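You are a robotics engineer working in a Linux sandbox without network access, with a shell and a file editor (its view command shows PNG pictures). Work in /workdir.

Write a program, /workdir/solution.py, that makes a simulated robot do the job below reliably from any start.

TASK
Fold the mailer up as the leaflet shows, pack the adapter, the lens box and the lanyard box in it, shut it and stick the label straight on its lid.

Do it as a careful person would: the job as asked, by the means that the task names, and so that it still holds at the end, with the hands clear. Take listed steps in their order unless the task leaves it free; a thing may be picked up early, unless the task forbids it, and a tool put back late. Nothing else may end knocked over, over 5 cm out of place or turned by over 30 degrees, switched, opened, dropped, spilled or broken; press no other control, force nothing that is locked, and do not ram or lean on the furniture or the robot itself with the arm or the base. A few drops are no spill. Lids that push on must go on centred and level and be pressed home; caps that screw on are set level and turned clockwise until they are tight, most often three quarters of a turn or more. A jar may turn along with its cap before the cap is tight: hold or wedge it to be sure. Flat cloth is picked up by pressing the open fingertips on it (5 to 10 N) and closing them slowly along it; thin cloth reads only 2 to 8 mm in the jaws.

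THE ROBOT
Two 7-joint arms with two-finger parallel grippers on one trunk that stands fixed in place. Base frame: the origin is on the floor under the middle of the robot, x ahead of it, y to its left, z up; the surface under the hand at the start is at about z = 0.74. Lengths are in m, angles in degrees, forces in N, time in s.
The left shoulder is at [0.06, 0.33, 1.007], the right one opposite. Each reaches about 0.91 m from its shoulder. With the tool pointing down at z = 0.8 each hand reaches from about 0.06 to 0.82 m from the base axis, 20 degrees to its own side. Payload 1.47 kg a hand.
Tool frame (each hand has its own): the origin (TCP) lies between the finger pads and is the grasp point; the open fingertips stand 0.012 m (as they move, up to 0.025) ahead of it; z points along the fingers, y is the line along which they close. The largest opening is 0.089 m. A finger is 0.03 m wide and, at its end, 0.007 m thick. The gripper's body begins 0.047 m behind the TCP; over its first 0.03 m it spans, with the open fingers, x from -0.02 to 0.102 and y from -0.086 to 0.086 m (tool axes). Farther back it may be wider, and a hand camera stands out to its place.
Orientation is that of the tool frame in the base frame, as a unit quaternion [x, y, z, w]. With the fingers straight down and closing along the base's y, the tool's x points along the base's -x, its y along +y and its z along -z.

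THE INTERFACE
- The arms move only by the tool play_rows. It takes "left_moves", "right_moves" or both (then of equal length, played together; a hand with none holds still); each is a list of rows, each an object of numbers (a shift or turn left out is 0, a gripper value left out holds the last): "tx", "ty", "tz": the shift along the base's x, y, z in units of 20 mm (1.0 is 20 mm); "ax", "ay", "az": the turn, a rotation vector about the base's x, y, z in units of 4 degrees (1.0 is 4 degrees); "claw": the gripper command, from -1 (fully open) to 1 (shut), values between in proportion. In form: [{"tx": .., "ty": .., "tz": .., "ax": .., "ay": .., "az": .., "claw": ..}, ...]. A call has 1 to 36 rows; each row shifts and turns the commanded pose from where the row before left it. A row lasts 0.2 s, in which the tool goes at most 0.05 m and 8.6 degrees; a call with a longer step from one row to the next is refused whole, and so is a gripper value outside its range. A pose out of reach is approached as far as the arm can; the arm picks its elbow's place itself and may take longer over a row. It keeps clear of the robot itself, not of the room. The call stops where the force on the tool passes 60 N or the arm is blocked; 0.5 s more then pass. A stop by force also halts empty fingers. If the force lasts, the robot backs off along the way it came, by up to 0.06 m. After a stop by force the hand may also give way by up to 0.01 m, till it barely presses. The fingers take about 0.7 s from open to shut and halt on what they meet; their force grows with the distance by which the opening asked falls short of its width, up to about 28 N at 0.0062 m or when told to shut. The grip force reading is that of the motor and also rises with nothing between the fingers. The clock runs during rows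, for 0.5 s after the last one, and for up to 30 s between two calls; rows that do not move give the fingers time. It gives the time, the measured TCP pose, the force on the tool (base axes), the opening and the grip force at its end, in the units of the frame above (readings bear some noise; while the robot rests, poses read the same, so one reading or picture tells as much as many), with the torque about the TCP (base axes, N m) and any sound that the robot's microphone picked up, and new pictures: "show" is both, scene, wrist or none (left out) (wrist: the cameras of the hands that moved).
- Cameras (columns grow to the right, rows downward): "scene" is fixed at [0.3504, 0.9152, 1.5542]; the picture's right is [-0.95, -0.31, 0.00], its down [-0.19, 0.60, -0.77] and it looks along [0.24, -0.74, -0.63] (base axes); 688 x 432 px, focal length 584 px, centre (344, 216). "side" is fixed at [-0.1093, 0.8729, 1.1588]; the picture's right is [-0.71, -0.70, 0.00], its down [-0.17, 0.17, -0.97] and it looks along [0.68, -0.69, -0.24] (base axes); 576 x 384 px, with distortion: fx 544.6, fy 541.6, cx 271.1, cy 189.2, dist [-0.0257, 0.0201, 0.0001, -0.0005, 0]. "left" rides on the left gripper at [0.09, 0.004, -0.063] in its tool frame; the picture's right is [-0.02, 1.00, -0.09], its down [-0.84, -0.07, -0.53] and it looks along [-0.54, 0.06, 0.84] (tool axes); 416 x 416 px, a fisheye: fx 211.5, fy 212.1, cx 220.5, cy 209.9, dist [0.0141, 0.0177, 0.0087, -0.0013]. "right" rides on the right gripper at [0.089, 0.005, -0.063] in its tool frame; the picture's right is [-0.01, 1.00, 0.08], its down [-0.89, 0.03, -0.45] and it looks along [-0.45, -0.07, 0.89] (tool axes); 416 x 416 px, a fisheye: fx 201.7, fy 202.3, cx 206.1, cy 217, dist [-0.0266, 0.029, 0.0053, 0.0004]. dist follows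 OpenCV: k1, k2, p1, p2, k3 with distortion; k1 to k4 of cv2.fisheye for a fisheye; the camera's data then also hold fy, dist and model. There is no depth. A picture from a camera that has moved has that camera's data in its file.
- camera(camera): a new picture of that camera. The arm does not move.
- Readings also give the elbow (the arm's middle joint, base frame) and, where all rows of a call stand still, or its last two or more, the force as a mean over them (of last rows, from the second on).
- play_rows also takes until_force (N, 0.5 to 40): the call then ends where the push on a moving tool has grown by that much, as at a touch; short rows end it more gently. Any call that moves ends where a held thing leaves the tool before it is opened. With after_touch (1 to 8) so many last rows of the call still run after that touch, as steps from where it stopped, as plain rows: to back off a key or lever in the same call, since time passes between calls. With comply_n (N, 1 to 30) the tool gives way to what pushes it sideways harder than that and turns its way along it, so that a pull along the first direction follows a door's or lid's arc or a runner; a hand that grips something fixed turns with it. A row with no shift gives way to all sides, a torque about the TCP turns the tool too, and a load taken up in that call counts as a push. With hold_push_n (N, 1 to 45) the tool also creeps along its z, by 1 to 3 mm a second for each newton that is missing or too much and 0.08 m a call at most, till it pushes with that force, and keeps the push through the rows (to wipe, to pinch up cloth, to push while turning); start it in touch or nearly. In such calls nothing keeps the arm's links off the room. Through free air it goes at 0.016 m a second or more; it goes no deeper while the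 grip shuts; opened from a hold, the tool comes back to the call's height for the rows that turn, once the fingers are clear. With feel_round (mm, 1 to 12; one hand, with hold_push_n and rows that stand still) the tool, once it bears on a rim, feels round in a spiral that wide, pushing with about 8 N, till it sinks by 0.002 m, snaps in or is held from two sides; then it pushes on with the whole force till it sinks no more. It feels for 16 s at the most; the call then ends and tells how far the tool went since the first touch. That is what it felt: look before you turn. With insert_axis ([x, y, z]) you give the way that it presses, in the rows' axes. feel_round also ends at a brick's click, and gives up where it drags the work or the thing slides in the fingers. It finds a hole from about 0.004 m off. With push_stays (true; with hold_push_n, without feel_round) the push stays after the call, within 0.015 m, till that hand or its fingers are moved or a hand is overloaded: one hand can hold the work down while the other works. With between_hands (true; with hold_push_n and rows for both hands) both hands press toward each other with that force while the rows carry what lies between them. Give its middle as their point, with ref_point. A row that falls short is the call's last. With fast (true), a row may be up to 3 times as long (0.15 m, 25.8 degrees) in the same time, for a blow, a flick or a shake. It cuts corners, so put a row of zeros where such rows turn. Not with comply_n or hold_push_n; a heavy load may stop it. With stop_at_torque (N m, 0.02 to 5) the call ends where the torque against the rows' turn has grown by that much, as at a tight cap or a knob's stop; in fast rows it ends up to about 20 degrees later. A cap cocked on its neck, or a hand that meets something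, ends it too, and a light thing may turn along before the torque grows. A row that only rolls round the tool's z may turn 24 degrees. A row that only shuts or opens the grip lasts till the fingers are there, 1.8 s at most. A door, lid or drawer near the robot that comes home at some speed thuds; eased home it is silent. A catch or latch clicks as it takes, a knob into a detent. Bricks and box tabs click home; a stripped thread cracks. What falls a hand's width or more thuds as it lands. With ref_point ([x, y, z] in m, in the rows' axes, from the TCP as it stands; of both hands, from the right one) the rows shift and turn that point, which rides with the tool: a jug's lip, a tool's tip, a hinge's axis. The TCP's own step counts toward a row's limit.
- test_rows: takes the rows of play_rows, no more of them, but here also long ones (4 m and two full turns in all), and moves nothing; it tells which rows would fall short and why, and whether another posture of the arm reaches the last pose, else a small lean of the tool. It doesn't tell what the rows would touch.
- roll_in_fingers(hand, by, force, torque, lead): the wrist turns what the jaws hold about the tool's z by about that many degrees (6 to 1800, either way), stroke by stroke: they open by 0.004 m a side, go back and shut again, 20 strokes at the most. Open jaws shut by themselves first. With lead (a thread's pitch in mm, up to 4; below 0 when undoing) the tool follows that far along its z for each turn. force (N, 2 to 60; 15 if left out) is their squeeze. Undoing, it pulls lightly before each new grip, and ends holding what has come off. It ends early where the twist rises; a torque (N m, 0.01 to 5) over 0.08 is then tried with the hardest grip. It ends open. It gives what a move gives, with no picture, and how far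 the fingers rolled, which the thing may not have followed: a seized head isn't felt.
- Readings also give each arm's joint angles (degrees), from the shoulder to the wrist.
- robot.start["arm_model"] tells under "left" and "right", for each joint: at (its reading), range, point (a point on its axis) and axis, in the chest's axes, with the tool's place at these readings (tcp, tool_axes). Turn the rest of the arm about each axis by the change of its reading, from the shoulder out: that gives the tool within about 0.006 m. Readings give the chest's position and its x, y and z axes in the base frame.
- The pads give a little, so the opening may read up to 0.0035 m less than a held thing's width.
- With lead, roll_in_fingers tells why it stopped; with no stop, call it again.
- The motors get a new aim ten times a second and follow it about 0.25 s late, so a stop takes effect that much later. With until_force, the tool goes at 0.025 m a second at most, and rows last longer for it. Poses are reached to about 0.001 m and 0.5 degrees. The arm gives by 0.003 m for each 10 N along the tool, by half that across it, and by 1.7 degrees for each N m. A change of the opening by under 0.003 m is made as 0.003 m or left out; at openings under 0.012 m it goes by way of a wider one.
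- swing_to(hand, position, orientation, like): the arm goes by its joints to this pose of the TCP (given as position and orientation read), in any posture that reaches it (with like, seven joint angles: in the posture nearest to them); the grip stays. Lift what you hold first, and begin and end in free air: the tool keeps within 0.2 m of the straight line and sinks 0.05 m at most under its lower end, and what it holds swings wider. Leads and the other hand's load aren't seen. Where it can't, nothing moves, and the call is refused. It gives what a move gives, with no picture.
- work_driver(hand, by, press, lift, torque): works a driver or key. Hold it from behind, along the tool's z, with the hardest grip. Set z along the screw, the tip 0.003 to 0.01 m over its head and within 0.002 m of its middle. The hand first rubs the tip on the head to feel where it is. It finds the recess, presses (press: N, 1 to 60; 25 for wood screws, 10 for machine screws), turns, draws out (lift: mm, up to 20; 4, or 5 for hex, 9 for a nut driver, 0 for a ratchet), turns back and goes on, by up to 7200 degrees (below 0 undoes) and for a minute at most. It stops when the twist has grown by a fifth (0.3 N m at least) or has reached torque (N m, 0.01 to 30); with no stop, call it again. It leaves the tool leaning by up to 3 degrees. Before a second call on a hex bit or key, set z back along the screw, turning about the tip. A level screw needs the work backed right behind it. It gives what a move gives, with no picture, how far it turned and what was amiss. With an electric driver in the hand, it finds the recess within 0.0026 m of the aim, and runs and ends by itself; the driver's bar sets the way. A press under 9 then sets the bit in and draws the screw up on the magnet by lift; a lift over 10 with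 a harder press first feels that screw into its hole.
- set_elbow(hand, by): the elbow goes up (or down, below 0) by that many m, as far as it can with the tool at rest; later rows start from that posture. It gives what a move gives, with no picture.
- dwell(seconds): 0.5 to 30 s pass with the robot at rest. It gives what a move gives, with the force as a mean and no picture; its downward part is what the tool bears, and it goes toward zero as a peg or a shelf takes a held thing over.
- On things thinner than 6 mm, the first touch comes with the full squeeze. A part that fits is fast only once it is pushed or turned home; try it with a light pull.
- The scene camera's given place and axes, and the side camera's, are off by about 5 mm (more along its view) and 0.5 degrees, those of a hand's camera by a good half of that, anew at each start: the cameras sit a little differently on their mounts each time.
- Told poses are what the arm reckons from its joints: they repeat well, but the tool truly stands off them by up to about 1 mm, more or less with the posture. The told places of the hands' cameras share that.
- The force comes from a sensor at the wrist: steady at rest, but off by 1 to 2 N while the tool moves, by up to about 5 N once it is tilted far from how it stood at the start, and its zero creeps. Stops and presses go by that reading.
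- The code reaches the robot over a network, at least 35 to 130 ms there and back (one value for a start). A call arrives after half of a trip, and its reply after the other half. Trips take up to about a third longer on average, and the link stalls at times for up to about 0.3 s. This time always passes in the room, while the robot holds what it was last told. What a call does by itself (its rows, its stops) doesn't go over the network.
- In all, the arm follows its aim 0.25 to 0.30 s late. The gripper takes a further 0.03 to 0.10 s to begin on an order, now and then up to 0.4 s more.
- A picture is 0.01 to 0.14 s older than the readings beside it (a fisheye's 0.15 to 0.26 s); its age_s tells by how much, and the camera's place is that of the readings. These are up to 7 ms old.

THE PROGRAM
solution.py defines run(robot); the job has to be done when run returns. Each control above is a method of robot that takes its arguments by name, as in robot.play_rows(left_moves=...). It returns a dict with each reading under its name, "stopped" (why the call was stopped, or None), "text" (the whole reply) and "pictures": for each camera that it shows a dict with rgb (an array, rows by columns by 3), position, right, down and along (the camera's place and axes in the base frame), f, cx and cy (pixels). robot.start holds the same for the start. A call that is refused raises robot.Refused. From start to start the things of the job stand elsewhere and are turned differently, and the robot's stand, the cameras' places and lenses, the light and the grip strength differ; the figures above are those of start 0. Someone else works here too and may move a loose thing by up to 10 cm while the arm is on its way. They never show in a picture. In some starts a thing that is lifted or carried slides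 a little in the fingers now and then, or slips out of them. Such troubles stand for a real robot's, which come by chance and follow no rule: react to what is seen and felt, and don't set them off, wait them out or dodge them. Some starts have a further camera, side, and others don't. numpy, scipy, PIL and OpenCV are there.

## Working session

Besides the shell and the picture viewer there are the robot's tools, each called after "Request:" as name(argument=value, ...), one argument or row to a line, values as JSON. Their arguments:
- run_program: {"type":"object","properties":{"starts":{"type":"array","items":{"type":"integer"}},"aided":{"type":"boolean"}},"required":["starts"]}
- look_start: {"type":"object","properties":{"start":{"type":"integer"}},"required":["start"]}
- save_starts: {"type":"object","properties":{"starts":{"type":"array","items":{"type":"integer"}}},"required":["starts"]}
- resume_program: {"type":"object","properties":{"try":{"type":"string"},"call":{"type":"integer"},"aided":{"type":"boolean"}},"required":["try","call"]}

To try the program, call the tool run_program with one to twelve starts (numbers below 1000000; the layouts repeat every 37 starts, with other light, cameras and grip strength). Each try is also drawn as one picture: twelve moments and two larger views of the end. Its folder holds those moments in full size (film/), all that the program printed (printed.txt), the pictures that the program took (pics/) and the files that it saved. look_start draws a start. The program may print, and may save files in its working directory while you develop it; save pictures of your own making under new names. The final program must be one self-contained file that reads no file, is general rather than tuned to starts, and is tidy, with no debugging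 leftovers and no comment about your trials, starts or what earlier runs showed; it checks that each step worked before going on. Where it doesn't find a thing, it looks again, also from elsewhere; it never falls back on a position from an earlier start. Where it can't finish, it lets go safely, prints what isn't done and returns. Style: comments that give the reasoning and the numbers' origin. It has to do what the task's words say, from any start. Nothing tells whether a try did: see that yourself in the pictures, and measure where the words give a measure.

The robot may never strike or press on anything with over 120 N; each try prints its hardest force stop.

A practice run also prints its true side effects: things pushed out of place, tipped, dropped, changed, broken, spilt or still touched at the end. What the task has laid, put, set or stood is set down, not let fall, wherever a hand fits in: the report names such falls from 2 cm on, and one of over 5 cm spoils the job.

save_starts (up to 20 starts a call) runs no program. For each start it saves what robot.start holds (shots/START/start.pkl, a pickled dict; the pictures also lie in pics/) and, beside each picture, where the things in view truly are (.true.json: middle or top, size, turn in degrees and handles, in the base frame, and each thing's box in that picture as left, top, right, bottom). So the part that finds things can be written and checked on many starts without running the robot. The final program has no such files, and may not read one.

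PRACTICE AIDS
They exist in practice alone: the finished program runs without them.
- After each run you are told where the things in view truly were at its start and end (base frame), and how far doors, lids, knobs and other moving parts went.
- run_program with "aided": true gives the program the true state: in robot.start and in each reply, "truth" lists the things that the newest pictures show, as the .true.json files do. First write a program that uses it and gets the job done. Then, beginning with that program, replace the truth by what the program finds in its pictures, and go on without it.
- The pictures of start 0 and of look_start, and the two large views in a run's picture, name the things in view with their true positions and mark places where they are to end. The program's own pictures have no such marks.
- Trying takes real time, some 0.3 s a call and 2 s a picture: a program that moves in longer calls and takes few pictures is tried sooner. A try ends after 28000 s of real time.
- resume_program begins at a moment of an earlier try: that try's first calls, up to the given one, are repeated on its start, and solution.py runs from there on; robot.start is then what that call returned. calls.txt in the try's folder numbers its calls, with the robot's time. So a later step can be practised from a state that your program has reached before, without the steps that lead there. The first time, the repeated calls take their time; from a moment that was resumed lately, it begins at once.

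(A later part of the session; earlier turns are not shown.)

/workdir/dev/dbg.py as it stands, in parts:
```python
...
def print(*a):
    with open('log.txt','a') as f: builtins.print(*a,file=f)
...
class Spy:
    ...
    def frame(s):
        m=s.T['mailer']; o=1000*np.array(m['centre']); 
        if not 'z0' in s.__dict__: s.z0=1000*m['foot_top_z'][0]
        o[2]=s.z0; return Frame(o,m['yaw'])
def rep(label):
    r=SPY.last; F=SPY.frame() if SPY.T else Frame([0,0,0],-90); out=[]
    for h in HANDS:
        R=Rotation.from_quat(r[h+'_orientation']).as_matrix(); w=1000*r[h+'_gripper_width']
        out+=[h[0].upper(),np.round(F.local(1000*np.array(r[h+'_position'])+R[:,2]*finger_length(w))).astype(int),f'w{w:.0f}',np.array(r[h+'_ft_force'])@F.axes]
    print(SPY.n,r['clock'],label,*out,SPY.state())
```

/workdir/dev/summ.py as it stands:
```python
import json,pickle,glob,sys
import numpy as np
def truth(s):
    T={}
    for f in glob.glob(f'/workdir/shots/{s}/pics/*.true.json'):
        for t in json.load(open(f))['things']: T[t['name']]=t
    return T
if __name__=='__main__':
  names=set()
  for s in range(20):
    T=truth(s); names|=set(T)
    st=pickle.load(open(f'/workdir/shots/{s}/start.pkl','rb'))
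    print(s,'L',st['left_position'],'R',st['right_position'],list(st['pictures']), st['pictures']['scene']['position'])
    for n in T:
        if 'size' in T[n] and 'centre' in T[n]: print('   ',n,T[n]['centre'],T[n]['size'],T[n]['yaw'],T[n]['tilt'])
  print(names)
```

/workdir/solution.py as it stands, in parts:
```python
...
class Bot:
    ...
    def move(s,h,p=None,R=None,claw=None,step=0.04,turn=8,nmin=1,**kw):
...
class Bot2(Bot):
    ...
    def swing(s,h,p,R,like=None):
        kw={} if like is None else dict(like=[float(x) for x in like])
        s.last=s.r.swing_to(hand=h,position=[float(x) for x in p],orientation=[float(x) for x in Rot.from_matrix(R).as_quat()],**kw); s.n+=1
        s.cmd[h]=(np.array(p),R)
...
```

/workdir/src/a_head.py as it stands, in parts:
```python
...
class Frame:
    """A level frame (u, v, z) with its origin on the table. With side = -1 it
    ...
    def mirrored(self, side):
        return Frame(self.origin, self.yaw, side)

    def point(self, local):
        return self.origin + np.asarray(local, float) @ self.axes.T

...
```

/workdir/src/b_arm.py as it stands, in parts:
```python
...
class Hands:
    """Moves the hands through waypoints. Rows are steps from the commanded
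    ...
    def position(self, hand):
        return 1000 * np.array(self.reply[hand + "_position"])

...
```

```bash
cd /workdir && python -c "
import sys; sys.path.insert(0,'dev')
from summ import *
T=truth(0)
for n,t in T.items(): print(n,{k:v for k,v in t.items() if k not in('name','box')})
for s in range(37):
    T=truth(s); m=T.get('mailer',{}); l=T.get('label',{})
    print(s,m.get('centre'),m.get('yaw'),'label',l.get('centre'),l.get('yaw'),[T.get(k,{}).get('centre',[0,0])[:2] for k in ('adapter','lens box','lanyard box')])
"
```

```text
mailer {'centre': [0.585, -0.047, 0.741], 'size': [0.186, 0.093, 0.003], 'yaw': -89.0, 'tilt': 0, 'foot_top_z': [0.74, 0.743]}
adapter {'centre': [0.747, 0.438, 0.756], 'size': [0.041, 0.054, 0.025], 'yaw': 23.0, 'tilt': 0, 'foot_top_z': [0.744, 0.769]}
mailer inside {'top': [0.589, -0.047, 0.743], 'size': [0.142, 0.066], 'yaw': -89.0}
lens box {'centre': [0.664, 0.383, 0.754], 'size': [0.038, 0.055, 0.021], 'yaw': 123.0, 'tilt': 0, 'foot_top_z': [0.744, 0.764]}
lanyard box {'centre': [0.58, 0.317, 0.752], 'size': [0.038, 0.066, 0.018], 'yaw': 15.0, 'tilt': 0, 'foot_top_z': [0.744, 0.761]}
label {'centre': [0.601, -0.356, 0.815], 'size': [0.08, 0.06, 0.0], 'yaw': -122.0, 'tilt': 0, 'foot_top_z': [0.815, 0.816]}
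mailer front wall {'centre': [0.509, -0.048, 0.741], 'moves': 'turns', 'axis': [-0.02, 1.0, 0.0], 'pivot': [0.538, -0.047, 0.741], 'now': 0.0, 'shut_open': [90.0, 0.0]}
mailer right outer wall {'centre': [0.586, -0.169, 0.741], 'moves': 'turns', 'axis': [-1.0, -0.02, 0.0], 'pivot': [0.586, -0.14, 0.741], 'now': -0.0, 'shut_open': [90.0, 0.0]}
mailer right front ear {'centre': [0.512, -0.158, 0.741], 'handles': [[0.516, -0.172, 0.741]], 'moves': 'turns', 'axis': [-1.0, -0.02, 0.0], 'pivot': [0.51, -0.138, 0.741], 'now': -0.0, 'shut_open': [90.0, 0.0]}
mailer back wall {'centre': [0.66, -0.045, 0.741], 'moves': 'turns', 'axis': [0.02, -1.0, 0.0], 'pivot': [0.631, -0.046, 0.741], 'now': -0.0, 'shut_open': [90.0, 0.0]}
mailer right wall top {'centre': [0.587, -0.201, 0.741], 'moves': 'turns', 'axis': [-1.0, -0.02, 0.0], 'pivot': [0.587, -0.198, 0.741], 'now': -0.0, 'shut_open': [90.0, 0.0]}
mailer right back ear {'centre': [0.66, -0.155, 0.741], 'handles': [[0.657, -0.17, 0.741]], 'moves': 'turns', 'axis': [-1.0, -0.02, 0.0], 'pivot': [0.662, -0.135, 0.741], 'now': 0.0, 'shut_open': [90.0, 0.0]}
mailer right inner wall {'centre': [0.587, -0.233, 0.741], 'handles': [[0.588, -0.254, 0.741]], 'moves': 'turns', 'axis': [-1.0, -0.02, 0.0], 'pivot': [0.587, -0.205, 0.741], 'now': -0.0, 'shut_open': [90.0, 0.0]}
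mailer left front ear {'centre': [0.509, 0.062, 0.741], 'handles': [[0.512, 0.077, 0.741]], 'moves': 'turns', 'axis': [1.0, 0.02, 0.0], 'pivot': [0.507, 0.042, 0.741], 'now': -0.0, 'shut_open': [90.0, 0.0]}
mailer left outer wall {'centre': [0.583, 0.076, 0.741], 'moves': 'turns', 'axis': [1.0, 0.02, 0.0], 'pivot': [0.583, 0.047, 0.741], 'now': -0.0, 'shut_open': [90.0, 0.0]}
mailer lid {'centre': [0.734, -0.044, 0.741], 'moves': 'turns', 'axis': [0.02, -1.0, 0.0], 'pivot': [0.689, -0.045, 0.741], 'now': -0.0, 'shut_open': [90.0, 0.0]}
0 [0.585, -0.047, 0.741] -89.0 label [0.601, -0.356, 0.815] -122.0 [[0.747, 0.438], [0.664, 0.383], [0.58, 0.317]]
1 [0.59, 0.006, 0.739] -81.0 label [0.653, -0.31, 0.813] -67.0 [[0.588, 0.291], [0.515, 0.351], [0.673, 0.26]]
2 [0.526, -0.071, 0.748] -128.0 label [0.542, -0.425, 0.822] -84.0 [[0.55, 0.285], [0.616, 0.309], [0.735, 0.339]]
3 [0.532, 0.009, 0.741] -115.0 label [0.628, -0.334, 0.815] -52.0 [[0.497, 0.399], [0.401, 0.361], [0.597, 0.384]]
4 [0.542, 0.008, 0.736] -57.0 label [0.506, -0.403, 0.81] -69.0 [[0.518, 0.325], [0.453, 0.344], [0.601, 0.266]]
5 [0.529, 0.039, 0.733] -74.0 label [0.576, -0.276, 0.807] -71.0 [[0.61, 0.472], [0.58, 0.397], [0.527, 0.328]]
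6 [0.548, 0.008, 0.738] -80.0 label [0.668, -0.244, 0.812] -97.0 [[0.555, 0.493], [0.531, 0.412], [0.456, 0.343]]
7 [0.57, -0.02, 0.736] 135.0 label [0.555, -0.272, 0.81] -109.0 [[0.515, 0.421], [0.52, 0.325], [0.548, 0.249]]
8 [0.529, -0.221, 0.75] -71.0 label [0.44, -0.524, 0.824] -122.0 [[0.579, 0.084], [0.631, 0.14], [0.707, 0.195]]
9 [0.531, -0.11, 0.746] -114.0 label [0.475, -0.405, 0.82] -100.0 [[0.626, 0.218], [0.729, 0.369], [0.666, 0.29]]
10 [0.555, -0.043, 0.74] -120.0 label [0.499, -0.389, 0.814] -123.0 [[0.597, 0.344], [0.658, 0.279], [0.724, 0.185]]
11 [0.573, 0.144, 0.735] -49.0 label [0.674, -0.142, 0.809] -67.0 [[0.517, 0.613], [0.495, 0.54], [0.485, 0.409]]
12 [0.568, 0.057, 0.735] -114.0 label [0.597, -0.309, 0.809] -68.0 [[0.603, 0.342], [0.564, 0.398], [0.504, 0.48]]
13 [0.535, -0.005, 0.738] -139.0 label [0.544, -0.302, 0.812] -108.0 [[0.478, 0.363], [0.575, 0.387], [0.64, 0.428]]
14 [0.706, -0.222, 0.742] 121.0 label [0.589, -0.518, 0.816] -73.0 [[0.815, 0.02], [0.72, 0.102], [0.685, 0.149]]
15 [0.569, 0.14, 0.747] -38.0 label [0.549, -0.177, 0.821] -56.0 [[0.453, 0.477], [0.537, 0.472], [0.609, 0.506]]
16 [0.57, -0.132, 0.738] -124.0 label [0.535, -0.432, 0.812] -92.0 [[0.572, 0.259], [0.706, 0.129], [0.652, 0.201]]
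17 [0.565, 0.008, 0.746] -100.0 label [0.573, -0.377, 0.82] -88.0 [[0.46, 0.334], [0.536, 0.35], [0.66, 0.336]]
18 [0.541, 0.142, 0.746] -70.0 label [0.658, -0.22, 0.82] -59.0 [[0.408, 0.453], [0.504, 0.451], [0.589, 0.424]]
19 [0.598, 0.042, 0.751] -133.0 label [0.554, -0.367, 0.825] -126.0 [[0.569, 0.405], [0.661, 0.345], [0.736, 0.355]]
20 [0.604, -0.008, 0.743] -100.0 label [0.637, -0.339, 0.817] -108.0 [[0.731, 0.251], [0.671, 0.314], [0.619, 0.376]]
21 [0.53, -0.069, 0.749] -108.0 label [0.561, -0.431, 0.823] -101.0 [[0.722, 0.28], [0.619, 0.307], [0.524, 0.251]]
22 [0.606, -0.177, 0.735] -57.0 label [0.545, -0.553, 0.809] -118.0 [[0.707, 0.088], [0.774, 0.119], [0.855, 0.114]]
23 [0.518, -0.135, 0.737] -97.0 label [0.489, -0.579, 0.811] -69.0 [[0.444, 0.141], [0.545, 0.175], [0.64, 0.153]]
24 [0.531, -0.266, 0.747] -96.0 label [0.562, -0.487, 0.821] -112.0 [[0.726, 0.182], [0.65, 0.165], [0.552, 0.132]]
25 [0.557, 0.057, 0.732] -96.0 label [0.706, -0.307, 0.806] -41.0 [[0.444, 0.429], [0.516, 0.383], [0.614, 0.336]]
26 [0.434, 0.039, 0.738] -88.0 label [0.596, -0.295, 0.812] -97.0 [[0.622, 0.327], [0.54, 0.363], [0.467, 0.412]]
27 [0.594, -0.084, 0.745] -97.0 label [0.602, -0.401, 0.819] -116.0 [[0.646, 0.363], [0.561, 0.28], [0.529, 0.18]]
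28 [0.582, 0.119, 0.741] -82.0 label [0.655, -0.219, 0.815] -102.0 [[0.564, 0.442], [0.543, 0.522], [0.511, 0.587]]
29 [0.531, -0.059, 0.742] -81.0 label [0.591, -0.362, 0.816] -103.0 [[0.521, 0.282], [0.619, 0.26], [0.709, 0.236]]
30 [0.624, -0.004, 0.736] -60.0 label [0.581, -0.395, 0.81] -68.0 [[0.677, 0.289], [0.76, 0.286], [0.569, 0.288]]
31 [0.469, 0.052, 0.746] -90.0 label [0.527, -0.247, 0.82] -69.0 [[0.519, 0.421], [0.423, 0.389], [0.604, 0.48]]
32 [0.627, -0.078, 0.738] -67.0 label [0.655, -0.477, 0.812] -54.0 [[0.746, 0.294], [0.741, 0.2], [0.711, 0.394]]
33 [0.52, 0.122, 0.75] -42.0 label [0.61, -0.292, 0.824] -93.0 [[0.467, 0.444], [0.556, 0.436], [0.632, 0.431]]
34 [0.567, 0.08, 0.736] -116.0 label [0.582, -0.247, 0.81] -95.0 [[0.698, 0.459], [0.625, 0.442], [0.538, 0.39]]
35 [0.489, -0.04, 0.739] -76.0 label [0.481, -0.373, 0.813] -79.0 [[0.519, 0.426], [0.563, 0.35], [0.586, 0.26]]
36 [0.601, 0.061, 0.742] -92.0 label [0.695, -0.307, 0.816] -80.0 [[0.733, 0.328], [0.645, 0.356], [0.567, 0.387]]
```

View /workdir/runs/011_start0/film.png

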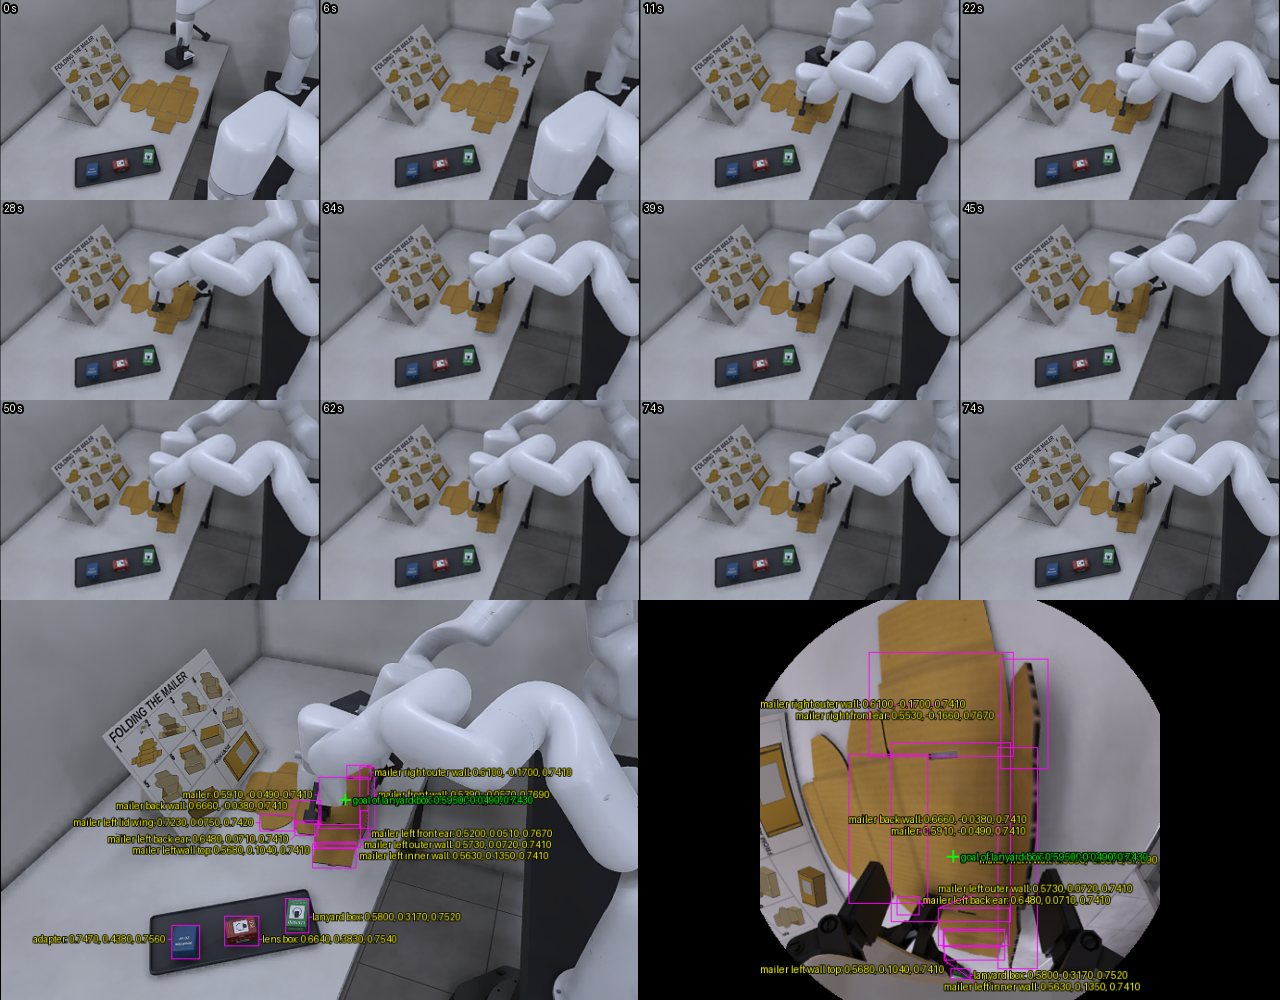

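```bash
cd /workdir && cat dev/e2.py; sed -n 120,200p dev/lib0.py; cat runs/010_start0/log.txt; tail -30 runs/010_start0/solution.py
```

```text
def run(robot):
    t0=time.time()
    b=Bot2(robot); M=mf_truth(robot.start)
    def tip(h,side=0): w=b.last[h+'_gripper_width']; return M.inv(b.pos(h)+b.R(h)@[0,side*w/2,tiplen(w)])
    def rep(s): print(b.n,s,b.last['clock'],'L',M.Rm.T@b.F('left'),'R',tip('right',1),M.Rm.T@b.F('right'),tr(b))
    RL=M.Rm@rot([0,1,0],-10)@frame([0,0,-1],x=[-1,0,0])
    def RR(t): return M.Rm@rot([1,0,0],t)@frame([0,0,-1],x=[1,0,0])
    b.cmd['left']=(b.pos('left')-give(b,'left',b.R('left'),b.F('left')),b.R('left'))
    b.go(left=[(b.pos('left')+[0,0,0.02],None,None,4),at(M.P(-70,35,15),RL,0.001,n=5),at(M.P(-70,35,6),RL,0.001,n=2),atf(b,'left',M.P(-70,35,6),RL,0.001,M.Rm@[0,4,35],n=6),STILL]); rep('hold')
    U=28
    def wp(a,back=0):
        A=np.radians(a); r=np.array([0,-np.cos(A),np.sin(A)]); t=np.array([0,np.sin(A),np.cos(A)])
        R=RR(np.clip(90-a,0,40))
        if a<90: P=M.P(*(np.array([U,-46.5,1.5])+58*r-(1.5+back)*t))+R[:,2]*0.013
        else: P=M.P(*(np.array([U,-46.5,1.5])+45*r-(1.5+back)*t))
        return at(P,R,WMAX,1)
    b.go(right=[at(M.P(U,-115,70),RR(20),WMAX,1),at(M.P(U,-110,14),RR(40),WMAX,1),wp(27)],step=0.02); rep('under')
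    cur=27
    for a in (45,60,75,90,60,45,90,120,90,60,90,120,140,120,90,75,90,120,160,120,90,75):
        b.go(right=[wp(x) for x in np.linspace(cur,a,int(abs(a-cur)/8)+2)[1:]]+[STILL]); cur=a; rep(a)
    b.last=robot.dwell(seconds=8); rep('8s')
    print(time.time()-t0)
    def swing(s,h,p,R,like=None):
        kw={} if like is None else dict(like=[float(x) for x in like])
        s.last=s.r.swing_to(hand=h,position=[float(x) for x in p],orientation=[float(x) for x in Rot.from_matrix(R).as_quat()],**kw); s.n+=1
        s.cmd[h]=(np.array(p),R)
    def dense(s,h,wps,step,turn):
        p0,R0=s.cmd[h]; w0=s.w[h]; out=[]
        for wp in wps:
            p,R,w=wp[:3]
            p=p0 if p is None else np.asarray(p,float); R=R0 if R is None else R; w=w0 if w is None else w
            n=int(max(wp[3] if len(wp)>3 else 1,np.ceil(np.linalg.norm(p-p0)/step-1e-6),np.ceil(np.degrees(Rot.from_matrix(R@R0.T).magnitude())/turn-1e-6)))
            for i in range(1,n+1): out.append((p0+(p-p0)*i/n,slerp(R0,R,i/n),w0+(w-w0)*i/n))
            p0,R0,w0=p,R,w
        return out
    def go(s,left=None,right=None,step=0.04,turn=8,**kw):
        D={h:s.dense(h,w,step,turn) for h,w in(('left',left),('right',right)) if w}
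        n=max(len(d) for d in D.values())
        for d in D.values(): d+=[d[-1]]*(n-len(d))
        for i in range(0,n,36):
            args={}
            for h,d in D.items():
                p0,R0=s.cmd[h]; w0=s.w[h]; rows=[]
                for p,R,w in d[i:i+36]:
                    rows+=s.rows(p0,R0,p,R,1,claw_of(w) if abs(w-w0)>1e-7 else None); p0,R0,w0=p,R,w
                args[h+'_moves']=rows
            r=s.play(**args,**kw)
            for h,d in D.items():
                seg=[s.cmd[h]+(s.w[h],)]+d[i:i+36]
                if r['stopped']:
                    import re
                    m=re.search(r'in row (\d+)',r['stopped']); k=int(m.group(1)) if m else len(seg)-1
                    a,c=seg[k-1],seg[k]; e=c[0]-a[0]
                    if "row's line" in r['stopped'] and np.linalg.norm(e)>1e-6:
                        e=unit(e); s.cmd[h]=(a[0]+e*np.dot(s.pos(h)-a[0],e),c[1])
                    else: s.sync(h)
                    s.w[h]=c[2]
                else:
                    s.cmd[h]=seg[-1][:2]; s.w[h]=seg[-1][2]
                    if 'hold_push_n' in kw:
                        p,R=s.cmd[h]; e=unit(kw.get('insert_axis',R[:,2])); s.cmd[h]=(p+e*np.dot(s.pos(h)-p,e),R)
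            if r['stopped']: break
        return r
def at(P,R,w,side=0,n=1,x=0):
    "waypoint that puts the fingertip (pad edge of finger `side`) at P"
    return (P-R@np.array([x,side*w/2,tiplen(w)]),R,w,n)
STILL=(None,None,None,2)
import builtins
def print(*a):
    with open('log.txt','a') as f: builtins.print(*a,file=f)

class Arm:
    def __init__(s,start,h):
        m=start['arm_model'][h]; s.q0=np.array(m['at']); s.lim=np.array(m['range']); c=np.array(start['chest position'])
        s.pt=np.array(m['point'])+c; s.ax=np.array([unit(a) for a in m['axis']]); s.tcp=np.array(m['tcp'])+c
        u,_,vt=np.linalg.svd(np.array(m['tool_axes']).T); s.R0=u@vt
    def fk(s,q):
        R=np.eye(3);t=np.zeros(3);pts=[];axs=[]
        Q=Rot.from_rotvec(s.ax*np.radians(np.asarray(q)-s.q0)[:,None]).as_matrix()
        for i in range(7):
            pts.append(R@s.pt[i]+t);axs.append(R@s.ax[i])
            t=t+R@(s.pt[i]-Q[i]@s.pt[i]);R=R@Q[i]
        return R@s.tcp+t,R@s.R0,np.array(pts),np.array(axs)
    def jac(s,q,tip=(0,0,0)):
        p,R,pts,axs=s.fk(q); return np.vstack([np.cross(axs,p+R@np.asarray(tip)-pts).T,axs.T])
    def ik(s,p,R,q):
        q=np.array(q,float)
        for _ in range(60):
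            p1,R1,pts,axs=s.fk(q); e=np.r_[p-p1,0.3*Rot.from_matrix(R@R1.T).as_rotvec()]
            if np.linalg.norm(e)<1e-4: break
            J=np.vstack([np.cross(axs,p1-pts).T,0.3*axs.T]); d=np.degrees(J.T@np.linalg.solve(J@J.T+1e-4*np.eye(6),e))
            q+=d*min(1,15/np.abs(d).max())
        return q,np.linalg.norm(e)

KJ=np.array([900,1250,900,850,850,700,700.])
def give(b,h,R,F,p=None):
    "how far the tool yields to force F on it"
    if not hasattr(b,'arm'): b.arm={k:Arm(ARM_START,k) for k in('left','right')}
    q=b.last[h+'_joint angles']
    if p is not None: q,_=b.arm[h].ik(p,R,q)
    J=b.arm[h].jac(q)[:3]; F=np.asarray(F,float)
    return J@((J.T@F)/KJ)+R@((R.T@F)*[1.5e-4,1.5e-4,3e-4])
def atf(b,h,P,R,w,F,side=0,n=1):
3 hold 11.1 L [-0.9  1.1 44.5] R [  60.1 -113.3  134.8] [ 0.2 -0.4  0.2] M[0.585, -0.047, 0.741] y-89.0 t0 
4 edge 14.7 L [-1.5  1.6 44.1] R [  29.7 -101.7    0.9] [  2.4 -14.2   0.2] M[0.587, -0.046, 0.741] y-88.0 t0 
5 20 16.3 L [-1.8  1.4 44.5] R [ 29.7 -97.9  20.4] [  0.4 -10.9  -0.7] M[0.587, -0.046, 0.741] y-88.0 t0 F=20
6 40 17.7 L [-1.7  1.7 43.9] R [ 29.4 -90.7  33.5] [ 0.  -9.8  1. ] M[0.587, -0.046, 0.741] y-88.0 t0 F=35
7 70 18.9 L [-1.4  2.4 43.7] R [ 29.1 -74.3  49. ] [  2.4 -13.4  13. ] M[0.587, -0.046, 0.741] y-88.0 t0 F=58
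8 rel 21.5 L [-1.7  1.1 44.8] R [ 27.5 -74.6  75.1] [-0.2 -0.4 -0.2] M[0.587, -0.046, 0.741] y-88.0 t0 F=25
8 4s 26.1 L [-1.7  1.3 44.6] R [ 27.5 -74.6  75. ] [-0.2 -0.4 -0.2] M[0.587, -0.046, 0.741] y-88.0 t0 F=25
  stopped: stopped in row 5 (left hand): the force on the tool passed its limit at 60 N (the readings are from after the stop); the commanded pose is now the measured one
  text: ['stops so far: 1, the hardest at 60 N']
10 60 28.8 L [-1.6 -0.7  3.6] R [ 28.7 -90.3  22.8] [ 0.1 -0.   0. ] M[0.596, -0.045, 0.741] y-85.0 t0 F=26
  text: ['stops so far: 1, the hardest at 60 N']
11 rel 30.2 L [-0.5  0.   3.4] R [  27.9 -105.6   25.7] [ 0.1 -0.2 -0.1] M[0.595, -0.046, 0.741] y-85.0 t0 F=26
  text: ['stops so far: 1, the hardest at 60 N']
12 75 33.4 L [-0.5  0.2  3.3] R [ 27.3 -60.3  26.4] [ 0.1 -0.   0.1] M[0.602, -0.044, 0.741] y-83.0 t0 F=23
  text: ['stops so far: 1, the hardest at 60 N']
13 rel 34.9 L [-0.7  0.3  3.3] R [ 27.8 -98.3  26. ] [-0.  -0.1  0.1] M[0.602, -0.044, 0.741] y-83.0 t0 F=23
  text: ['stops so far: 1, the hardest at 60 N']
14 90 37.5 L [-0.6  0.3  3.3] R [ 27.6 -45.5  45.5] [-0.3 -0.2  0. ] M[0.602, -0.044, 0.741] y-83.0 t0 F=23
  text: ['stops so far: 1, the hardest at 60 N']
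15 rel 39.1 L [-0.6  0.2  3.4] R [ 27.1 -83.5  45.3] [-0.  -0.1 -0.2] M[0.602, -0.044, 0.741] y-83.0 t0 F=23
  text: ['stops so far: 1, the hardest at 60 N']
16 100 41.5 L [-0.6  0.3  3.4] R [ 27.2 -37.5  45.9] [-0.2 -0.3  0.1] M[0.602, -0.044, 0.741] y-83.0 t0 F=23
  text: ['stops so far: 1, the hardest at 60 N']
17 rel 43.1 L [-0.6  0.1  3.2] R [ 27.4 -76.   45.9] [-0.  -0.1 -0.1] M[0.602, -0.044, 0.741] y-83.0 t0 F=23
  text: ['stops so far: 1, the hardest at 60 N']
18 110 45.5 L [-0.5  0.4  3.3] R [ 27.  -29.3  45.4] [-0.2 -0.3  0. ] M[0.602, -0.044, 0.741] y-83.0 t0 F=23
  text: ['stops so far: 1, the hardest at 60 N']
19 rel 47.1 L [-0.7  0.1  3.4] R [ 26.7 -67.4  45.7] [-0.1 -0.1  0. ] M[0.602, -0.044, 0.741] y-83.0 t0 F=23
  text: ['stops so far: 1, the hardest at 60 N']
20 120 49.5 L [-0.7  0.3  3.2] R [ 26.6 -21.   44.6] [-0.2 -0.2 -0.2] M[0.602, -0.044, 0.741] y-83.0 t0 F=23
  text: ['stops so far: 1, the hardest at 60 N']
21 rel 51.1 L [-0.6  0.2  3.3] R [ 26.4 -59.   44.5] [ 0.2 -0.   0. ] M[0.602, -0.044, 0.741] y-83.0 t0 F=23
21 8s 59.6 L [-0.5  0.4  3.5] R [ 26.4 -58.9  44.5] [-0.2 -0.1  0. ] M[0.602, -0.044, 0.741] y-83.0 t0 F=23
71.65046095848083
ARM_START={'arm_model': {'left': {'at': [-38.01, -15.47, -11.89, 122.51, -3.23, 72.74, 131.5], 'range': [[-175.0, 175.0], [-116.0, 118.0], [-175.0, 175.0], [-3.0, 181.0], [-175.0, 175.0], [-95.0, 178.0], [-175.0, 175.0]], 'point': [[0.06, 0.33, 0.0], [0.06, 0.33, 0.0], [-0.0016, 0.2819, 0.2824], [0.0308, 0.3209, 0.2961], [0.2594, 0.586, 0.2679], [0.2594, 0.586, 0.2679], [0.3097, 0.6428, 0.1708]], 'axis': [[0.0, 0.0, -1.0], [-0.6158, 0.7879, 0.0], [0.2101, 0.1642, -0.9638], [-0.7591, 0.6487, -0.0549], [-0.6325, -0.715, 0.2979], [-0.7492, 0.6624, -0.0011], [-0.0001, 0.0016, 1.0]], 'slides': [False, False, False,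 False, False, False, False], 'tcp': [0.3097, 0.6425, 0.021], 'tool_axes': [[-1.0, -0.0003, -0.0001], [-0.0003, 1.0, -0.0016], [0.0001, -0.0016, -1.0]]}, 'right': {'at': [-12.13, 21.32, 44.41, 93.15, -15.55, 71.9, -144.8], 'range': [[-175.0, 175.0], [-116.0, 118.0], [-175.0, 175.0], [-3.0, 181.0], [-175.0, 175.0], [-95.0, 178.0], [-175.0, 175.0]], 'point': [[0.06, -0.33, 0.0], [0.06, -0.33, 0.0], [0.1641, -0.3524, 0.2729], [0.206, -0.3238, 0.2593], [0.503, -0.1398, 0.2239], [0.503, -0.1398, 0.2239], [0.5652, -0.0961, 0.1269]], 'axis': [[0.0, 0.0, 1.0], [0.2101, 0.9777, 0.0], [0.3555, -0.0764, 0.9316], [-0.4872, 0.8354, 0.2544], [0.777, 0.5476, -0.3105], [-0.5762, 0.8173, -0.0004], [0.0004, -0.0002, -1.0]], 'slides': [False, False, False, False, False, False, False], 'tcp': [0.5652, -0.0961, -0.0229], 'tool_axes': [[-1.0, 0.0002, -0.0004], [0.0002, 1.0, -0.0002], [0.0004, -0.0002, -1.0]]}}, 'chest position': [-0.0001, -0.0002, 1.0069]}
def run(robot):
    t0=time.time()
    b=Bot2(robot); M=mf_truth(robot.start)
    def tip(h,side=0): w=b.last[h+'_gripper_width']; return M.inv(b.pos(h)+b.R(h)@[0,side*w/2,tiplen(w)])
    def rep(s): print(b.n,s,b.last['clock'],'L',M.Rm.T@b.F('left'),'R',tip('right',1),M.Rm.T@b.F('right'),tr(b))
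    RL=M.Rm@rot([0,1,0],-25)@frame([0,0,-1],x=[-1,0,0])
    def RR(t): return M.Rm@rot([1,0,0],t)@frame([0,0,-1],x=[1,0,0])
    b.swing('right',M.P(60,-70,150),RR(5),like=[20,20,0,90,0,70,120])
    b.swing('left',M.P(-150,0,150),RL,like=[-40,20,0,90,0,70,100])
    b.go(left=[at(M.P(-35,15,15),RL,0.03,n=5),at(M.P(-35,15,9),RL,0.03,n=2),atf(b,'left',M.P(-35,15,9),RL,0.03,M.Rm@[3,10,45],n=6),STILL]); rep('hold')
    U=28
    b.go(right=[at(M.P(U,-112,100),RR(5),WMAX,1),at(M.P(U,-112,8),RR(5),WMAX,1),atf(b,'right',M.P(U,-109,0.4),RR(5),WMAX,[0,0,3],1,3),
      atf(b,'right',M.P(U,-104.5,0.4),RR(5),WMAX,M.Rm@[0,-2,4],1,2),atf(b,'right',M.P(U,-104.5,0.4),RR(5),WMAX,M.Rm@[3,-24,4],1,3),STILL]); rep('edge')
    for As in ((3,6,10,15,20),(25,30,35,40),(50,60,70)):
        W=[]
        for a in As:
            A=np.radians(a); r=np.array([0,-np.cos(A),np.sin(A)]); t=np.array([0,np.sin(A),np.cos(A)])
            W.append(atf(b,'right',M.P(*(np.array([U,-46.5,1.5])+58*r-1*t)),RR(5),WMAX,M.Rm@(24*r-min(a*0.3-3,3)*t+[3,0,0]),1,1))
        b.go(right=W); rep(a)
    b.go(right=[at(M.P(U,-75,75),RR(0),WMAX,1,4),STILL]); rep('rel')
    b.last=robot.dwell(seconds=4); rep('4s')
    b.go(right=[at(M.P(U,-110,75),RR(0),WMAX,1),at(M.P(U,-110,20),RR(0),WMAX,1)])
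    for a in (60,75,90,100,110,120):
        A=np.radians(a); z=min(45,50*np.sin(A)) if a>80 else 25
        v=-48-z/np.tan(A) if a>90 else -48-58*np.cos(A)
        b.go(right=[at(M.P(U,v+3,z),RR(0),WMAX,1),STILL,STILL],step=0.01); rep(a)
        b.go(right=[at(M.P(U,max(v-35,-106),z),RR(0),WMAX,1),STILL],step=0.015); rep('rel')
    b.last=robot.dwell(seconds=8); rep('8s')
    print(time.time()-t0)
```

```bash
cd /workdir && cat > dev/x1.py <<'EOF'
def run(robot):
    global SPY
    SPY=robot=Spy(robot); H=Hands(robot); F=SPY.frame()
    h='right'; T=aim(0); w=70
    H.swing(h,H.way(h,F,(122,0,100),T,OPEN))
    H.move({h:[H.way(h,F,(122,0,12),T,w,rows=4),H.way(h,F,(122,0,CARD),T,w,push=(0,0,-12),rows=4),PAUSE]},show='scene'); rep('press')
    G=Frame([508,-30,F.origin[2]],-93.3)
    H.move({h:[H.way(h,Frame(F.origin+(G.origin-F.origin)*t,F.yaw+(G.yaw-F.yaw)*t),(122,0,CARD),T,w,push=(0,0,-12)) for t in np.linspace(0,1,8)[1:]]+[PAUSE]}); rep('dragged')
    H.move({h:[H.way(h,G,(122,0,8),T,w,rows=2),H.way(h,G,(122,0,120),T,w)]}); rep('up')
    F=SPY.frame(); L=F.mirrored(-1)
    TH=aim(0,25,0); TP=aim(90,0,-40)
    H.swing('left',H.way('left',L,(80,30,120),TH,OPEN))
    def push(a,r=42,**k):
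        d=vec(0,-cos(a),sin(a)); n=vec(0,sin(a),cos(a))
        p=vec(35,-HALF_V,1.4)-1.4*n+(58*d+TP[:,2]*(58-r) if a<50 else r*d)
        return H.way(h,F,p-15*TP[:,0],TP,0,**k)
    H.move({'left':[H.way('left',L,(35,30,20),TH,0,rows=5),H.way('left',L,(35,30,9),TH,0,rows=2),H.way('left',L,(35,30,9),TH,0,push=(0,0,-35),rows=5)],
            h:[H.way(h,F,(35,-140,60),TP,0),H.way(h,F,(35,-135,-35),TP,0),push(-10),PAUSE]},show='both'); rep('under')
    cur=-10
    for a in (50,90,135):
        H.move({h:[push(x) for x in np.linspace(cur,a,int(abs(a-cur)/10)+2)[1:]]+[PAUSE]}); cur=a; rep(a)
    H.reply=robot.dwell(seconds=20); rep('held')
    for a in (60,150,60,160,170,180,60):
        H.move({h:[push(x,r=48 if x>90 else 42) for x in np.linspace(cur,a,int(abs(a-cur)/15)+2)[1:]]+[PAUSE]}); cur=a; rep(a)
        if a==180:
            H.move({h:[push(170,r=48,push=(0,0,-35),rows=4),PAUSE]},show='both'); rep('35N')
    H.move({h:[H.way(h,F,(35,-100,120),TP,0)],'left':[H.way('left',L,(35,30,12),TH,0,rows=3),H.way('left',L,(60,30,120),TH,0)]},show='both'); rep('end')
EOF
cat > mk.sh <<'EOF'
#!/bin/bash
# usage: mk.sh dev/xN.py ...
cd /workdir; cat src/*.py dev/armstart.py dev/dbg.py "$@" > solution.py && python -c "exec(open('/workdir/solution.py').read())"
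EOF
cat > lg.sh <<'EOF'
#!/bin/bash
cd /workdir; for d in $(ls -d runs/*|tail -${1:-1}); do echo "== $d"; cat $d/log.txt; done
EOF
chmod +x mk.sh lg.sh; ./mk.sh dev/x1.py
```

```text
(no output)
```

Request:
run_program(
  starts=[0],
  aided=true,
)

```text
start 0: the program ran to its end; ended at 63 s after 19 calls; force stops 2, the hardest at 80 N; side effects: none; picture: runs/013_start0/film.png
truly, at the start (base frame, m): mailer middle [0.585, -0.047, 0.741], turned -89.0 degrees; adapter middle [0.747, 0.438, 0.756], turned 23.0 degrees; mailer inside top [0.589, -0.047, 0.743], turned -89.0 degrees; lens box middle [0.664, 0.383, 0.754], turned 123.0 degrees; lanyard box middle [0.58, 0.317, 0.752], turned 15.0 degrees; label middle [0.601, -0.356, 0.815], turned -122.0 degrees; mailer front wall middle [0.509, -0.048, 0.741], turned to 0.0 degrees (shut 90.0, open 0.0); mailer right outer wall middle [0.586, -0.169, 0.741], turned to -0.0 degrees (shut 90.0, open 0.0); mailer right front ear middle [0.512, -0.158, 0.741], turned to -0.0 degrees (shut 90.0, open 0.0); mailer back wall middle [0.66, -0.045, 0.741], turned to -0.0 degrees (shut 90.0, open 0.0); mailer right wall top middle [0.587, -0.201, 0.741], turned to -0.0 degrees (shut 90.0, open 0.0); mailer right back ear middle [0.66, -0.155, 0.741], turned to 0.0 degrees (shut 90.0, open 0.0); mailer right inner wall middle [0.587, -0.233, 0.741], turned to -0.0 degrees (shut 90.0, open 0.0); mailer left front ear middle [0.509, 0.062, 0.741], turned to -0.0 degrees (shut 90.0, open 0.0); mailer left outer wall middle [0.583, 0.076, 0.741], turned to -0.0 degrees (shut 90.0, open 0.0); mailer lid middle [0.734, -0.044, 0.741], turned to -0.0 degrees (shut 90.0, open 0.0)
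truly, at the end (base frame, m): mailer middle [0.549, -0.034, 0.741], turned -93.0 degrees; adapter middle [0.747, 0.438, 0.756], turned 23.0 degrees; mailer inside top [0.553, -0.034, 0.743], turned -93.0 degrees; lens box middle [0.664, 0.383, 0.754], turned 123.0 degrees; lanyard box middle [0.58, 0.317, 0.752], turned 15.0 degrees; label middle [0.601, -0.356, 0.815], turned -122.0 degrees; mailer front wall middle [0.5, -0.031, 0.77], turned to 83.3 degrees (shut 90.0, open 0.0); mailer left front ear middle [0.502, 0.079, 0.768], turned to -12.1 degrees (shut 90.0, open 0.0); mailer left outer wall middle [0.557, 0.088, 0.741], turned to 0.1 degrees (shut 90.0, open 0.0); mailer left back ear middle [0.63, 0.071, 0.741], turned to 0.1 degrees (shut 90.0, open 0.0); mailer right front ear middle [0.489, -0.14, 0.768], turned to -12.1 degrees (shut 90.0, open 0.0); mailer back wall middle [0.625, -0.039, 0.741], turned to -0.0 degrees (shut 90.0, open 0.0); mailer left wall top middle [0.559, 0.121, 0.741], turned to 0.0 degrees (shut 90.0, open 0.0); mailer left inner wall middle [0.561, 0.152, 0.741], turned to 0.0 degrees (shut 90.0, open 0.0); mailer left lid wing middle [0.704, 0.06, 0.741], turned to 0.0 degrees (shut 90.0, open 0.0); mailer lid middle [0.699, -0.043, 0.741], turned to 0.0 degrees (shut 90.0, open 0.0)
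truly, parts that move: mailer front wall turns from 90 (shut) to 0 (open) degrees: 0 at the start, 0 to 145.9 on the way, 83.3 at the end; mailer right outer wall turns from 90 (shut) to 0 (open) degrees: -0 at the start, -0 to 0.2 on the way, 0.2 at the end; mailer right front ear turns from 90 (shut) to 0 (open) degrees: -0 at the start, -24.4 to -0 on the way, -12.1 at the end; mailer back wall turns from 90 (shut) to 0 (open) degrees: -0 at the start, -0 to 0.1 on the way, -0 at the end; mailer right wall top turns from 90 (shut) to 0 (open) degrees: -0 at the start, -0 to 0.2 on the way, 0.2 at the end; mailer right back ear turns from 90 (shut) to 0 (open) degrees: 0 at the start, 0 to 0 on the way, 0 at the end; mailer right inner wall turns from 90 (shut) to 0 (open) degrees: -0 at the start, -0 to -0 on the way, -0 at the end; mailer left front ear turns from 90 (shut) to 0 (open) degrees: -0 at the start, -24.4 to -0 on the way, -12.1 at the end
```

```bash
cd /workdir && ./lg.sh
```

```text
== runs/013_start0
2 8.8 press L [-693 -264  276] w89 [0.2 0.2 0.1] R [124  -1   2] w72 [ 0.9 -3.  13. ] M[0.585, -0.046, 0.741] y-89.0 t0 
3 11.2 dragged L [-641 -310  276] w89 [0.  0.  0.1] R [125 -21   2] w71 [-0.2  3.3  8.1] M[0.539, -0.031, 0.741] y-97.0 t0 
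  [4] STOP stopped in row 3 (right hand): the held thing left the tool; the commanded pose is now the measured one
4 12.3 up L [-637 -319  276] w89 [-0.1  0.3 -0.1] R [124 -20  36] w70 [ 0.4 -0.5 -0.2] M[0.537, -0.032, 0.741] y-98.0 t0 
6 18.5 under L [-35  29   8] w0 [-1.7 -3.2 33.9] R [  36 -116  -32] w0 [  2.2 -16.2   3.8] M[0.538, -0.032, 0.741] y-98.0 t0 
7 20.9 50 L [-34  28   8] w0 [-0.6  0.7 32. ] R [ 30 -97  22] w0 [ 0.2 -5.7 -1. ] M[0.542, -0.034, 0.741] y-95.0 t0 F=41
8 22.9 90 L [-34  28   8] w0 [-0.6  0.7 31.9] R [ 29 -70  34] w0 [-0.5 -5.7  1.4] M[0.542, -0.034, 0.741] y-95.0 t0 F=76
9 24.9 135 L [-34  28   8] w0 [-0.4  0.8 31.8] R [ 30 -37  25] w0 [-1.4 -2.7  3.9] M[0.542, -0.034, 0.741] y-95.0 t0 F=124
10 45.5 held L [-34  28   8] w0 [-0.3  0.8 31.7] R [ 31 -37  25] w0 [-1.2 -2.4  3.3] M[0.542, -0.034, 0.741] y-95.0 t0 F=124
11 47.8 60 L [-34  28   8] w0 [-0.2  0.5 32.1] R [ 29 -88  28] w0 [-0.1 -0.2  0. ] M[0.542, -0.034, 0.741] y-95.0 t0 F=73
12 50.2 150 L [-34  28   8] w0 [-0.2  1.1 31.4] R [ 32 -25  21] w0 [ 0.9 -5.5  7.8] M[0.542, -0.034, 0.741] y-95.0 t0 F=139 LFE=-9 RFE=-9
13 52.6 60 L [-34  29   8] w0 [-0.2  0.5 31.8] R [ 29 -88  28] w0 [ 0.3 -0.6  0. ] M[0.542, -0.034, 0.741] y-95.0 t0 F=77
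14 55.0 160 L [-34  28   8] w0 [-0.1  2.  30.7] R [ 32 -25  20] w0 [  6.2 -13.6  23.8] M[0.542, -0.034, 0.741] y-95.0 t0 F=141 LFE=-13 RFE=-13
15 56.2 170 L [-34  29   8] w0 [-0.1  2.6 30. ] R [ 32 -24  19] w0 [ 11.3 -20.9  39.5] M[0.542, -0.034, 0.741] y-95.0 t0 F=146 LFE=-24 RFE=-24
  [16] STOP stopped in row 3 (right hand): the force on the tool passed its limit at 65 N (the readings are from after the stop); the commanded pose is now the me
16 57.2 180 L [-35  27   9] w0 [-1.4 -0.9  3.2] R [ 32 -26  21] w0 [ 0.8 -2.9  5.9] M[0.545, -0.034, 0.741] y-95.0 t0 F=140 LFE=-15 RFE=-15
  [17] STOP stopped in row 5 (right hand): the force on the tool passed its limit at 80 N (the readings are from after the stop); the commanded pose is now the me
17 58.6 35N L [-34  24   9] w0 [-0.3  0.9  1.8] R [ 32 -26  21] w0 [ 0.6 -3.6  6. ] M[0.548, -0.033, 0.741] y-95.0 t0 F=139 LFE=-12 RFE=-12
18 61.4 60 L [-34  22   9] w0 [-0.1  0.4  2.6] R [ 29 -96  25] w0 [ 0.  -0.3 -0.3] M[0.551, -0.034, 0.741] y-94.0 t0 F=83 LFE=-12 RFE=-12
19 63.2 end L [-59  23 119] w0 [ 0.   0.  -0.1] R [  25 -114  117] w0 [-0.1 -0.4 -0.4] M[0.549, -0.034, 0.741] y-93.0 t0 F=83 LFE=-12 RFE=-12
```

```bash
cd /workdir && cat > dev/x2.py <<'EOF'
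def run(robot):
    global SPY
    SPY=robot=Spy(robot); H=Hands(robot); F=SPY.frame()
    h='right'
    H.swing(h,H.way(h,F,(122,0,60),aim(0),OPEN))
    def drag(T,w,P,dv,n,parts,dyaw=0,pad=None):
        F=SPY.frame()
        H.move({h:[H.way(h,F,(122,0,15),T,w,pad=pad,rows=4),H.way(h,F,(122,0,CARD),T,w,pad=pad,push=(0,0,-P),rows=4),PAUSE]}); rep(f'press {w} {P}')
        ts=np.linspace(0,1,n+1)[1:]
        for part in np.array_split(ts,parts):
            H.move({h:[H.way(h,Frame(F.point((0,dv*t,0)),F.yaw+dyaw*t),(122,0,CARD),T,w,pad=pad,push=(0,0,-P)) for t in part]+[PAUSE]}); rep(f'  drag {dv*part[-1]:.0f}')
        H.move({h:[Way(H.position(h)+[0,0,12],rows=3)]})
    SPY.camera(camera='right')
    drag(aim(0),OPEN,12,-45,9,3)
    drag(aim(0),OPEN,12,45,9,1)
    drag(aim(0),OPEN,25,-45,9,1)
    drag(aim(0),70,12,45,20,1)
    drag(aim(0),70,12,-45,20,1)
    drag(aim(0),75,12,0,10,1,dyaw=20)
    drag(aim(0),75,25,0,10,1,dyaw=-20)
    drag(aim(0),0,12,-25,10,1)
    F=SPY.frame(); L=F.mirrored(-1)
    TH=aim(0,25,0); TP=aim(90,0,-40)
    H.swing('left',H.way('left',L,(80,30,120),TH,OPEN))
    H.move({'left':[H.way('left',L,(35,30,20),TH,0,rows=5),H.way('left',L,(35,30,9),TH,0,rows=2),H.way('left',L,(35,30,9),TH,0,push=(0,0,-40),rows=5)]})
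    for T,w,z in ((aim(0),70,CARD),(aim(0,15),70,6.7),(aim(0),0,CARD)):
        H.move({h:[H.way(h,F,(122,0,15),T,w,rows=4),H.way(h,F,(122,0,z),T,w,push=(0,0,-10),rows=3),H.way(h,F,(150,0,z),T,w,push=(0,0,-10),rows=8),PAUSE]}); rep('slide out')
        H.move({h:[H.way(h,F,(115,0,z),T,w,push=(0,0,-10),rows=8),PAUSE]}); rep('slide in')
        H.move({h:[Way(H.position(h)+[0,0,12],rows=3)]})
    F=SPY.frame()
    def push(a,r=42,**k):
        d=vec(0,-cos(a),sin(a)); n=vec(0,sin(a),cos(a))
        p=vec(35,-HALF_V,1.4)-1.4*n+(58*d+TP[:,2]*(58-r) if a<50 else r*d)
        return H.way(h,F,p-15*TP[:,0],TP,0,**k)
    H.move({h:[H.way(h,F,(120,-20,60),aim(0),0),H.way(h,F,(35,-140,60),TP,0),H.way(h,F,(35,-135,-35),TP,0),push(-10),PAUSE]},show='wrist'); rep('under')
    cur=-10
    for t in (0,5,10,20,30):
      for a in (148,60):
        H.move({h:[push(x,r=48 if x>90 else 42) for x in np.linspace(cur,a,int(abs(a-cur)/15)+2)[1:]]+[PAUSE]}); cur=a
        if t and a>90: H.reply=robot.dwell(seconds=t)
        rep(f'{a} {t}s')
    H.reply=robot.dwell(seconds=30); rep('30 s free')
EOF
./mk.sh dev/x2.py
```

```text
(no output)
```

Request:
run_program(
  starts=[0],
  aided=true,
)

```text
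start 0: the program ran to its end; ended at 218 s after 55 calls; force stops 0; side effects: wo box is still touched; picture: runs/014_start0/film.png
truly, at the start (base frame, m): mailer middle [0.585, -0.047, 0.741], turned -89.0 degrees; adapter middle [0.747, 0.438, 0.756], turned 23.0 degrees; mailer inside top [0.589, -0.047, 0.743], turned -89.0 degrees; lens box middle [0.664, 0.383, 0.754], turned 123.0 degrees; lanyard box middle [0.58, 0.317, 0.752], turned 15.0 degrees; label middle [0.601, -0.356, 0.815], turned -122.0 degrees; mailer front wall middle [0.509, -0.048, 0.741], turned to 0.0 degrees (shut 90.0, open 0.0); mailer right outer wall middle [0.586, -0.169, 0.741], turned to -0.0 degrees (shut 90.0, open 0.0); mailer right front ear middle [0.512, -0.158, 0.741], turned to -0.0 degrees (shut 90.0, open 0.0); mailer back wall middle [0.66, -0.045, 0.741], turned to -0.0 degrees (shut 90.0, open 0.0); mailer right wall top middle [0.587, -0.201, 0.741], turned to -0.0 degrees (shut 90.0, open 0.0); mailer right back ear middle [0.66, -0.155, 0.741], turned to 0.0 degrees (shut 90.0, open 0.0); mailer right inner wall middle [0.587, -0.233, 0.741], turned to -0.0 degrees (shut 90.0, open 0.0); mailer left front ear middle [0.509, 0.062, 0.741], turned to -0.0 degrees (shut 90.0, open 0.0); mailer left outer wall middle [0.583, 0.076, 0.741], turned to -0.0 degrees (shut 90.0, open 0.0); mailer lid middle [0.734, -0.044, 0.741], turned to -0.0 degrees (shut 90.0, open 0.0)
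truly, at the end (base frame, m): mailer middle [0.512, -0.043, 0.741], turned -89.0 degrees; adapter middle [0.747, 0.438, 0.756], turned 23.0 degrees; mailer inside top [0.516, -0.043, 0.743], turned -89.0 degrees; lens box middle [0.664, 0.383, 0.754], turned 123.0 degrees; lanyard box middle [0.58, 0.317, 0.752], turned 15.0 degrees; label middle [0.601, -0.356, 0.815], turned -122.0 degrees; mailer front wall middle [0.463, -0.044, 0.77], turned to 84.2 degrees (shut 90.0, open 0.0); mailer back wall middle [0.588, -0.041, 0.741], turned to 0.0 degrees (shut 90.0, open 0.0); mailer left back ear middle [0.583, 0.069, 0.741], turned to 0.0 degrees (shut 90.0, open 0.0); mailer left outer wall middle [0.509, 0.079, 0.741], turned to 0.0 degrees (shut 90.0, open 0.0); mailer right front ear middle [0.465, -0.154, 0.768], turned to -0.7 degrees (shut 90.0, open 0.0); mailer left front ear middle [0.46, 0.065, 0.768], turned to -0.7 degrees (shut 90.0, open 0.0); mailer left wall top middle [0.508, 0.112, 0.741], turned to 0.0 degrees (shut 90.0, open 0.0); mailer lid middle [0.662, -0.04, 0.741], turned to -0.0 degrees (shut 90.0, open 0.0); mailer left lid wing middle [0.659, 0.063, 0.741], turned to 0.0 degrees (shut 90.0, open 0.0); mailer right outer wall middle [0.515, -0.166, 0.741], turned to -0.0 degrees (shut 90.0, open 0.0)
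truly, parts that move: mailer front wall turns from 90 (shut) to 0 (open) degrees: 0 at the start, 0 to 141.2 on the way, 84.2 at the end; mailer right outer wall turns from 90 (shut) to 0 (open) degrees: -0 at the start, -0 to -0 on the way, -0 at the end; mailer right front ear turns from 90 (shut) to 0 (open) degrees: -0 at the start, -13.5 to 0.1 on the way, -0.7 at the end; mailer back wall turns from 90 (shut) to 0 (open) degrees: -0 at the start, -0 to -0 on the way, 0 at the end; mailer right wall top turns from 90 (shut) to 0 (open) degrees: -0 at the start, -0.2 to 1.2 on the way, 0.1 at the end; mailer right back ear turns from 90 (shut) to 0 (open) degrees: 0 at the start, 0 to 0.1 on the way, 0.1 at the end; mailer right inner wall turns from 90 (shut) to 0 (open) degrees: -0 at the start, -0 to 0.2 on the way, 0.1 at the end; mailer left front ear turns from 90 (shut) to 0 (open) degrees: -0 at the start, -13.5 to -0 on the way, -0.7 at the end
```

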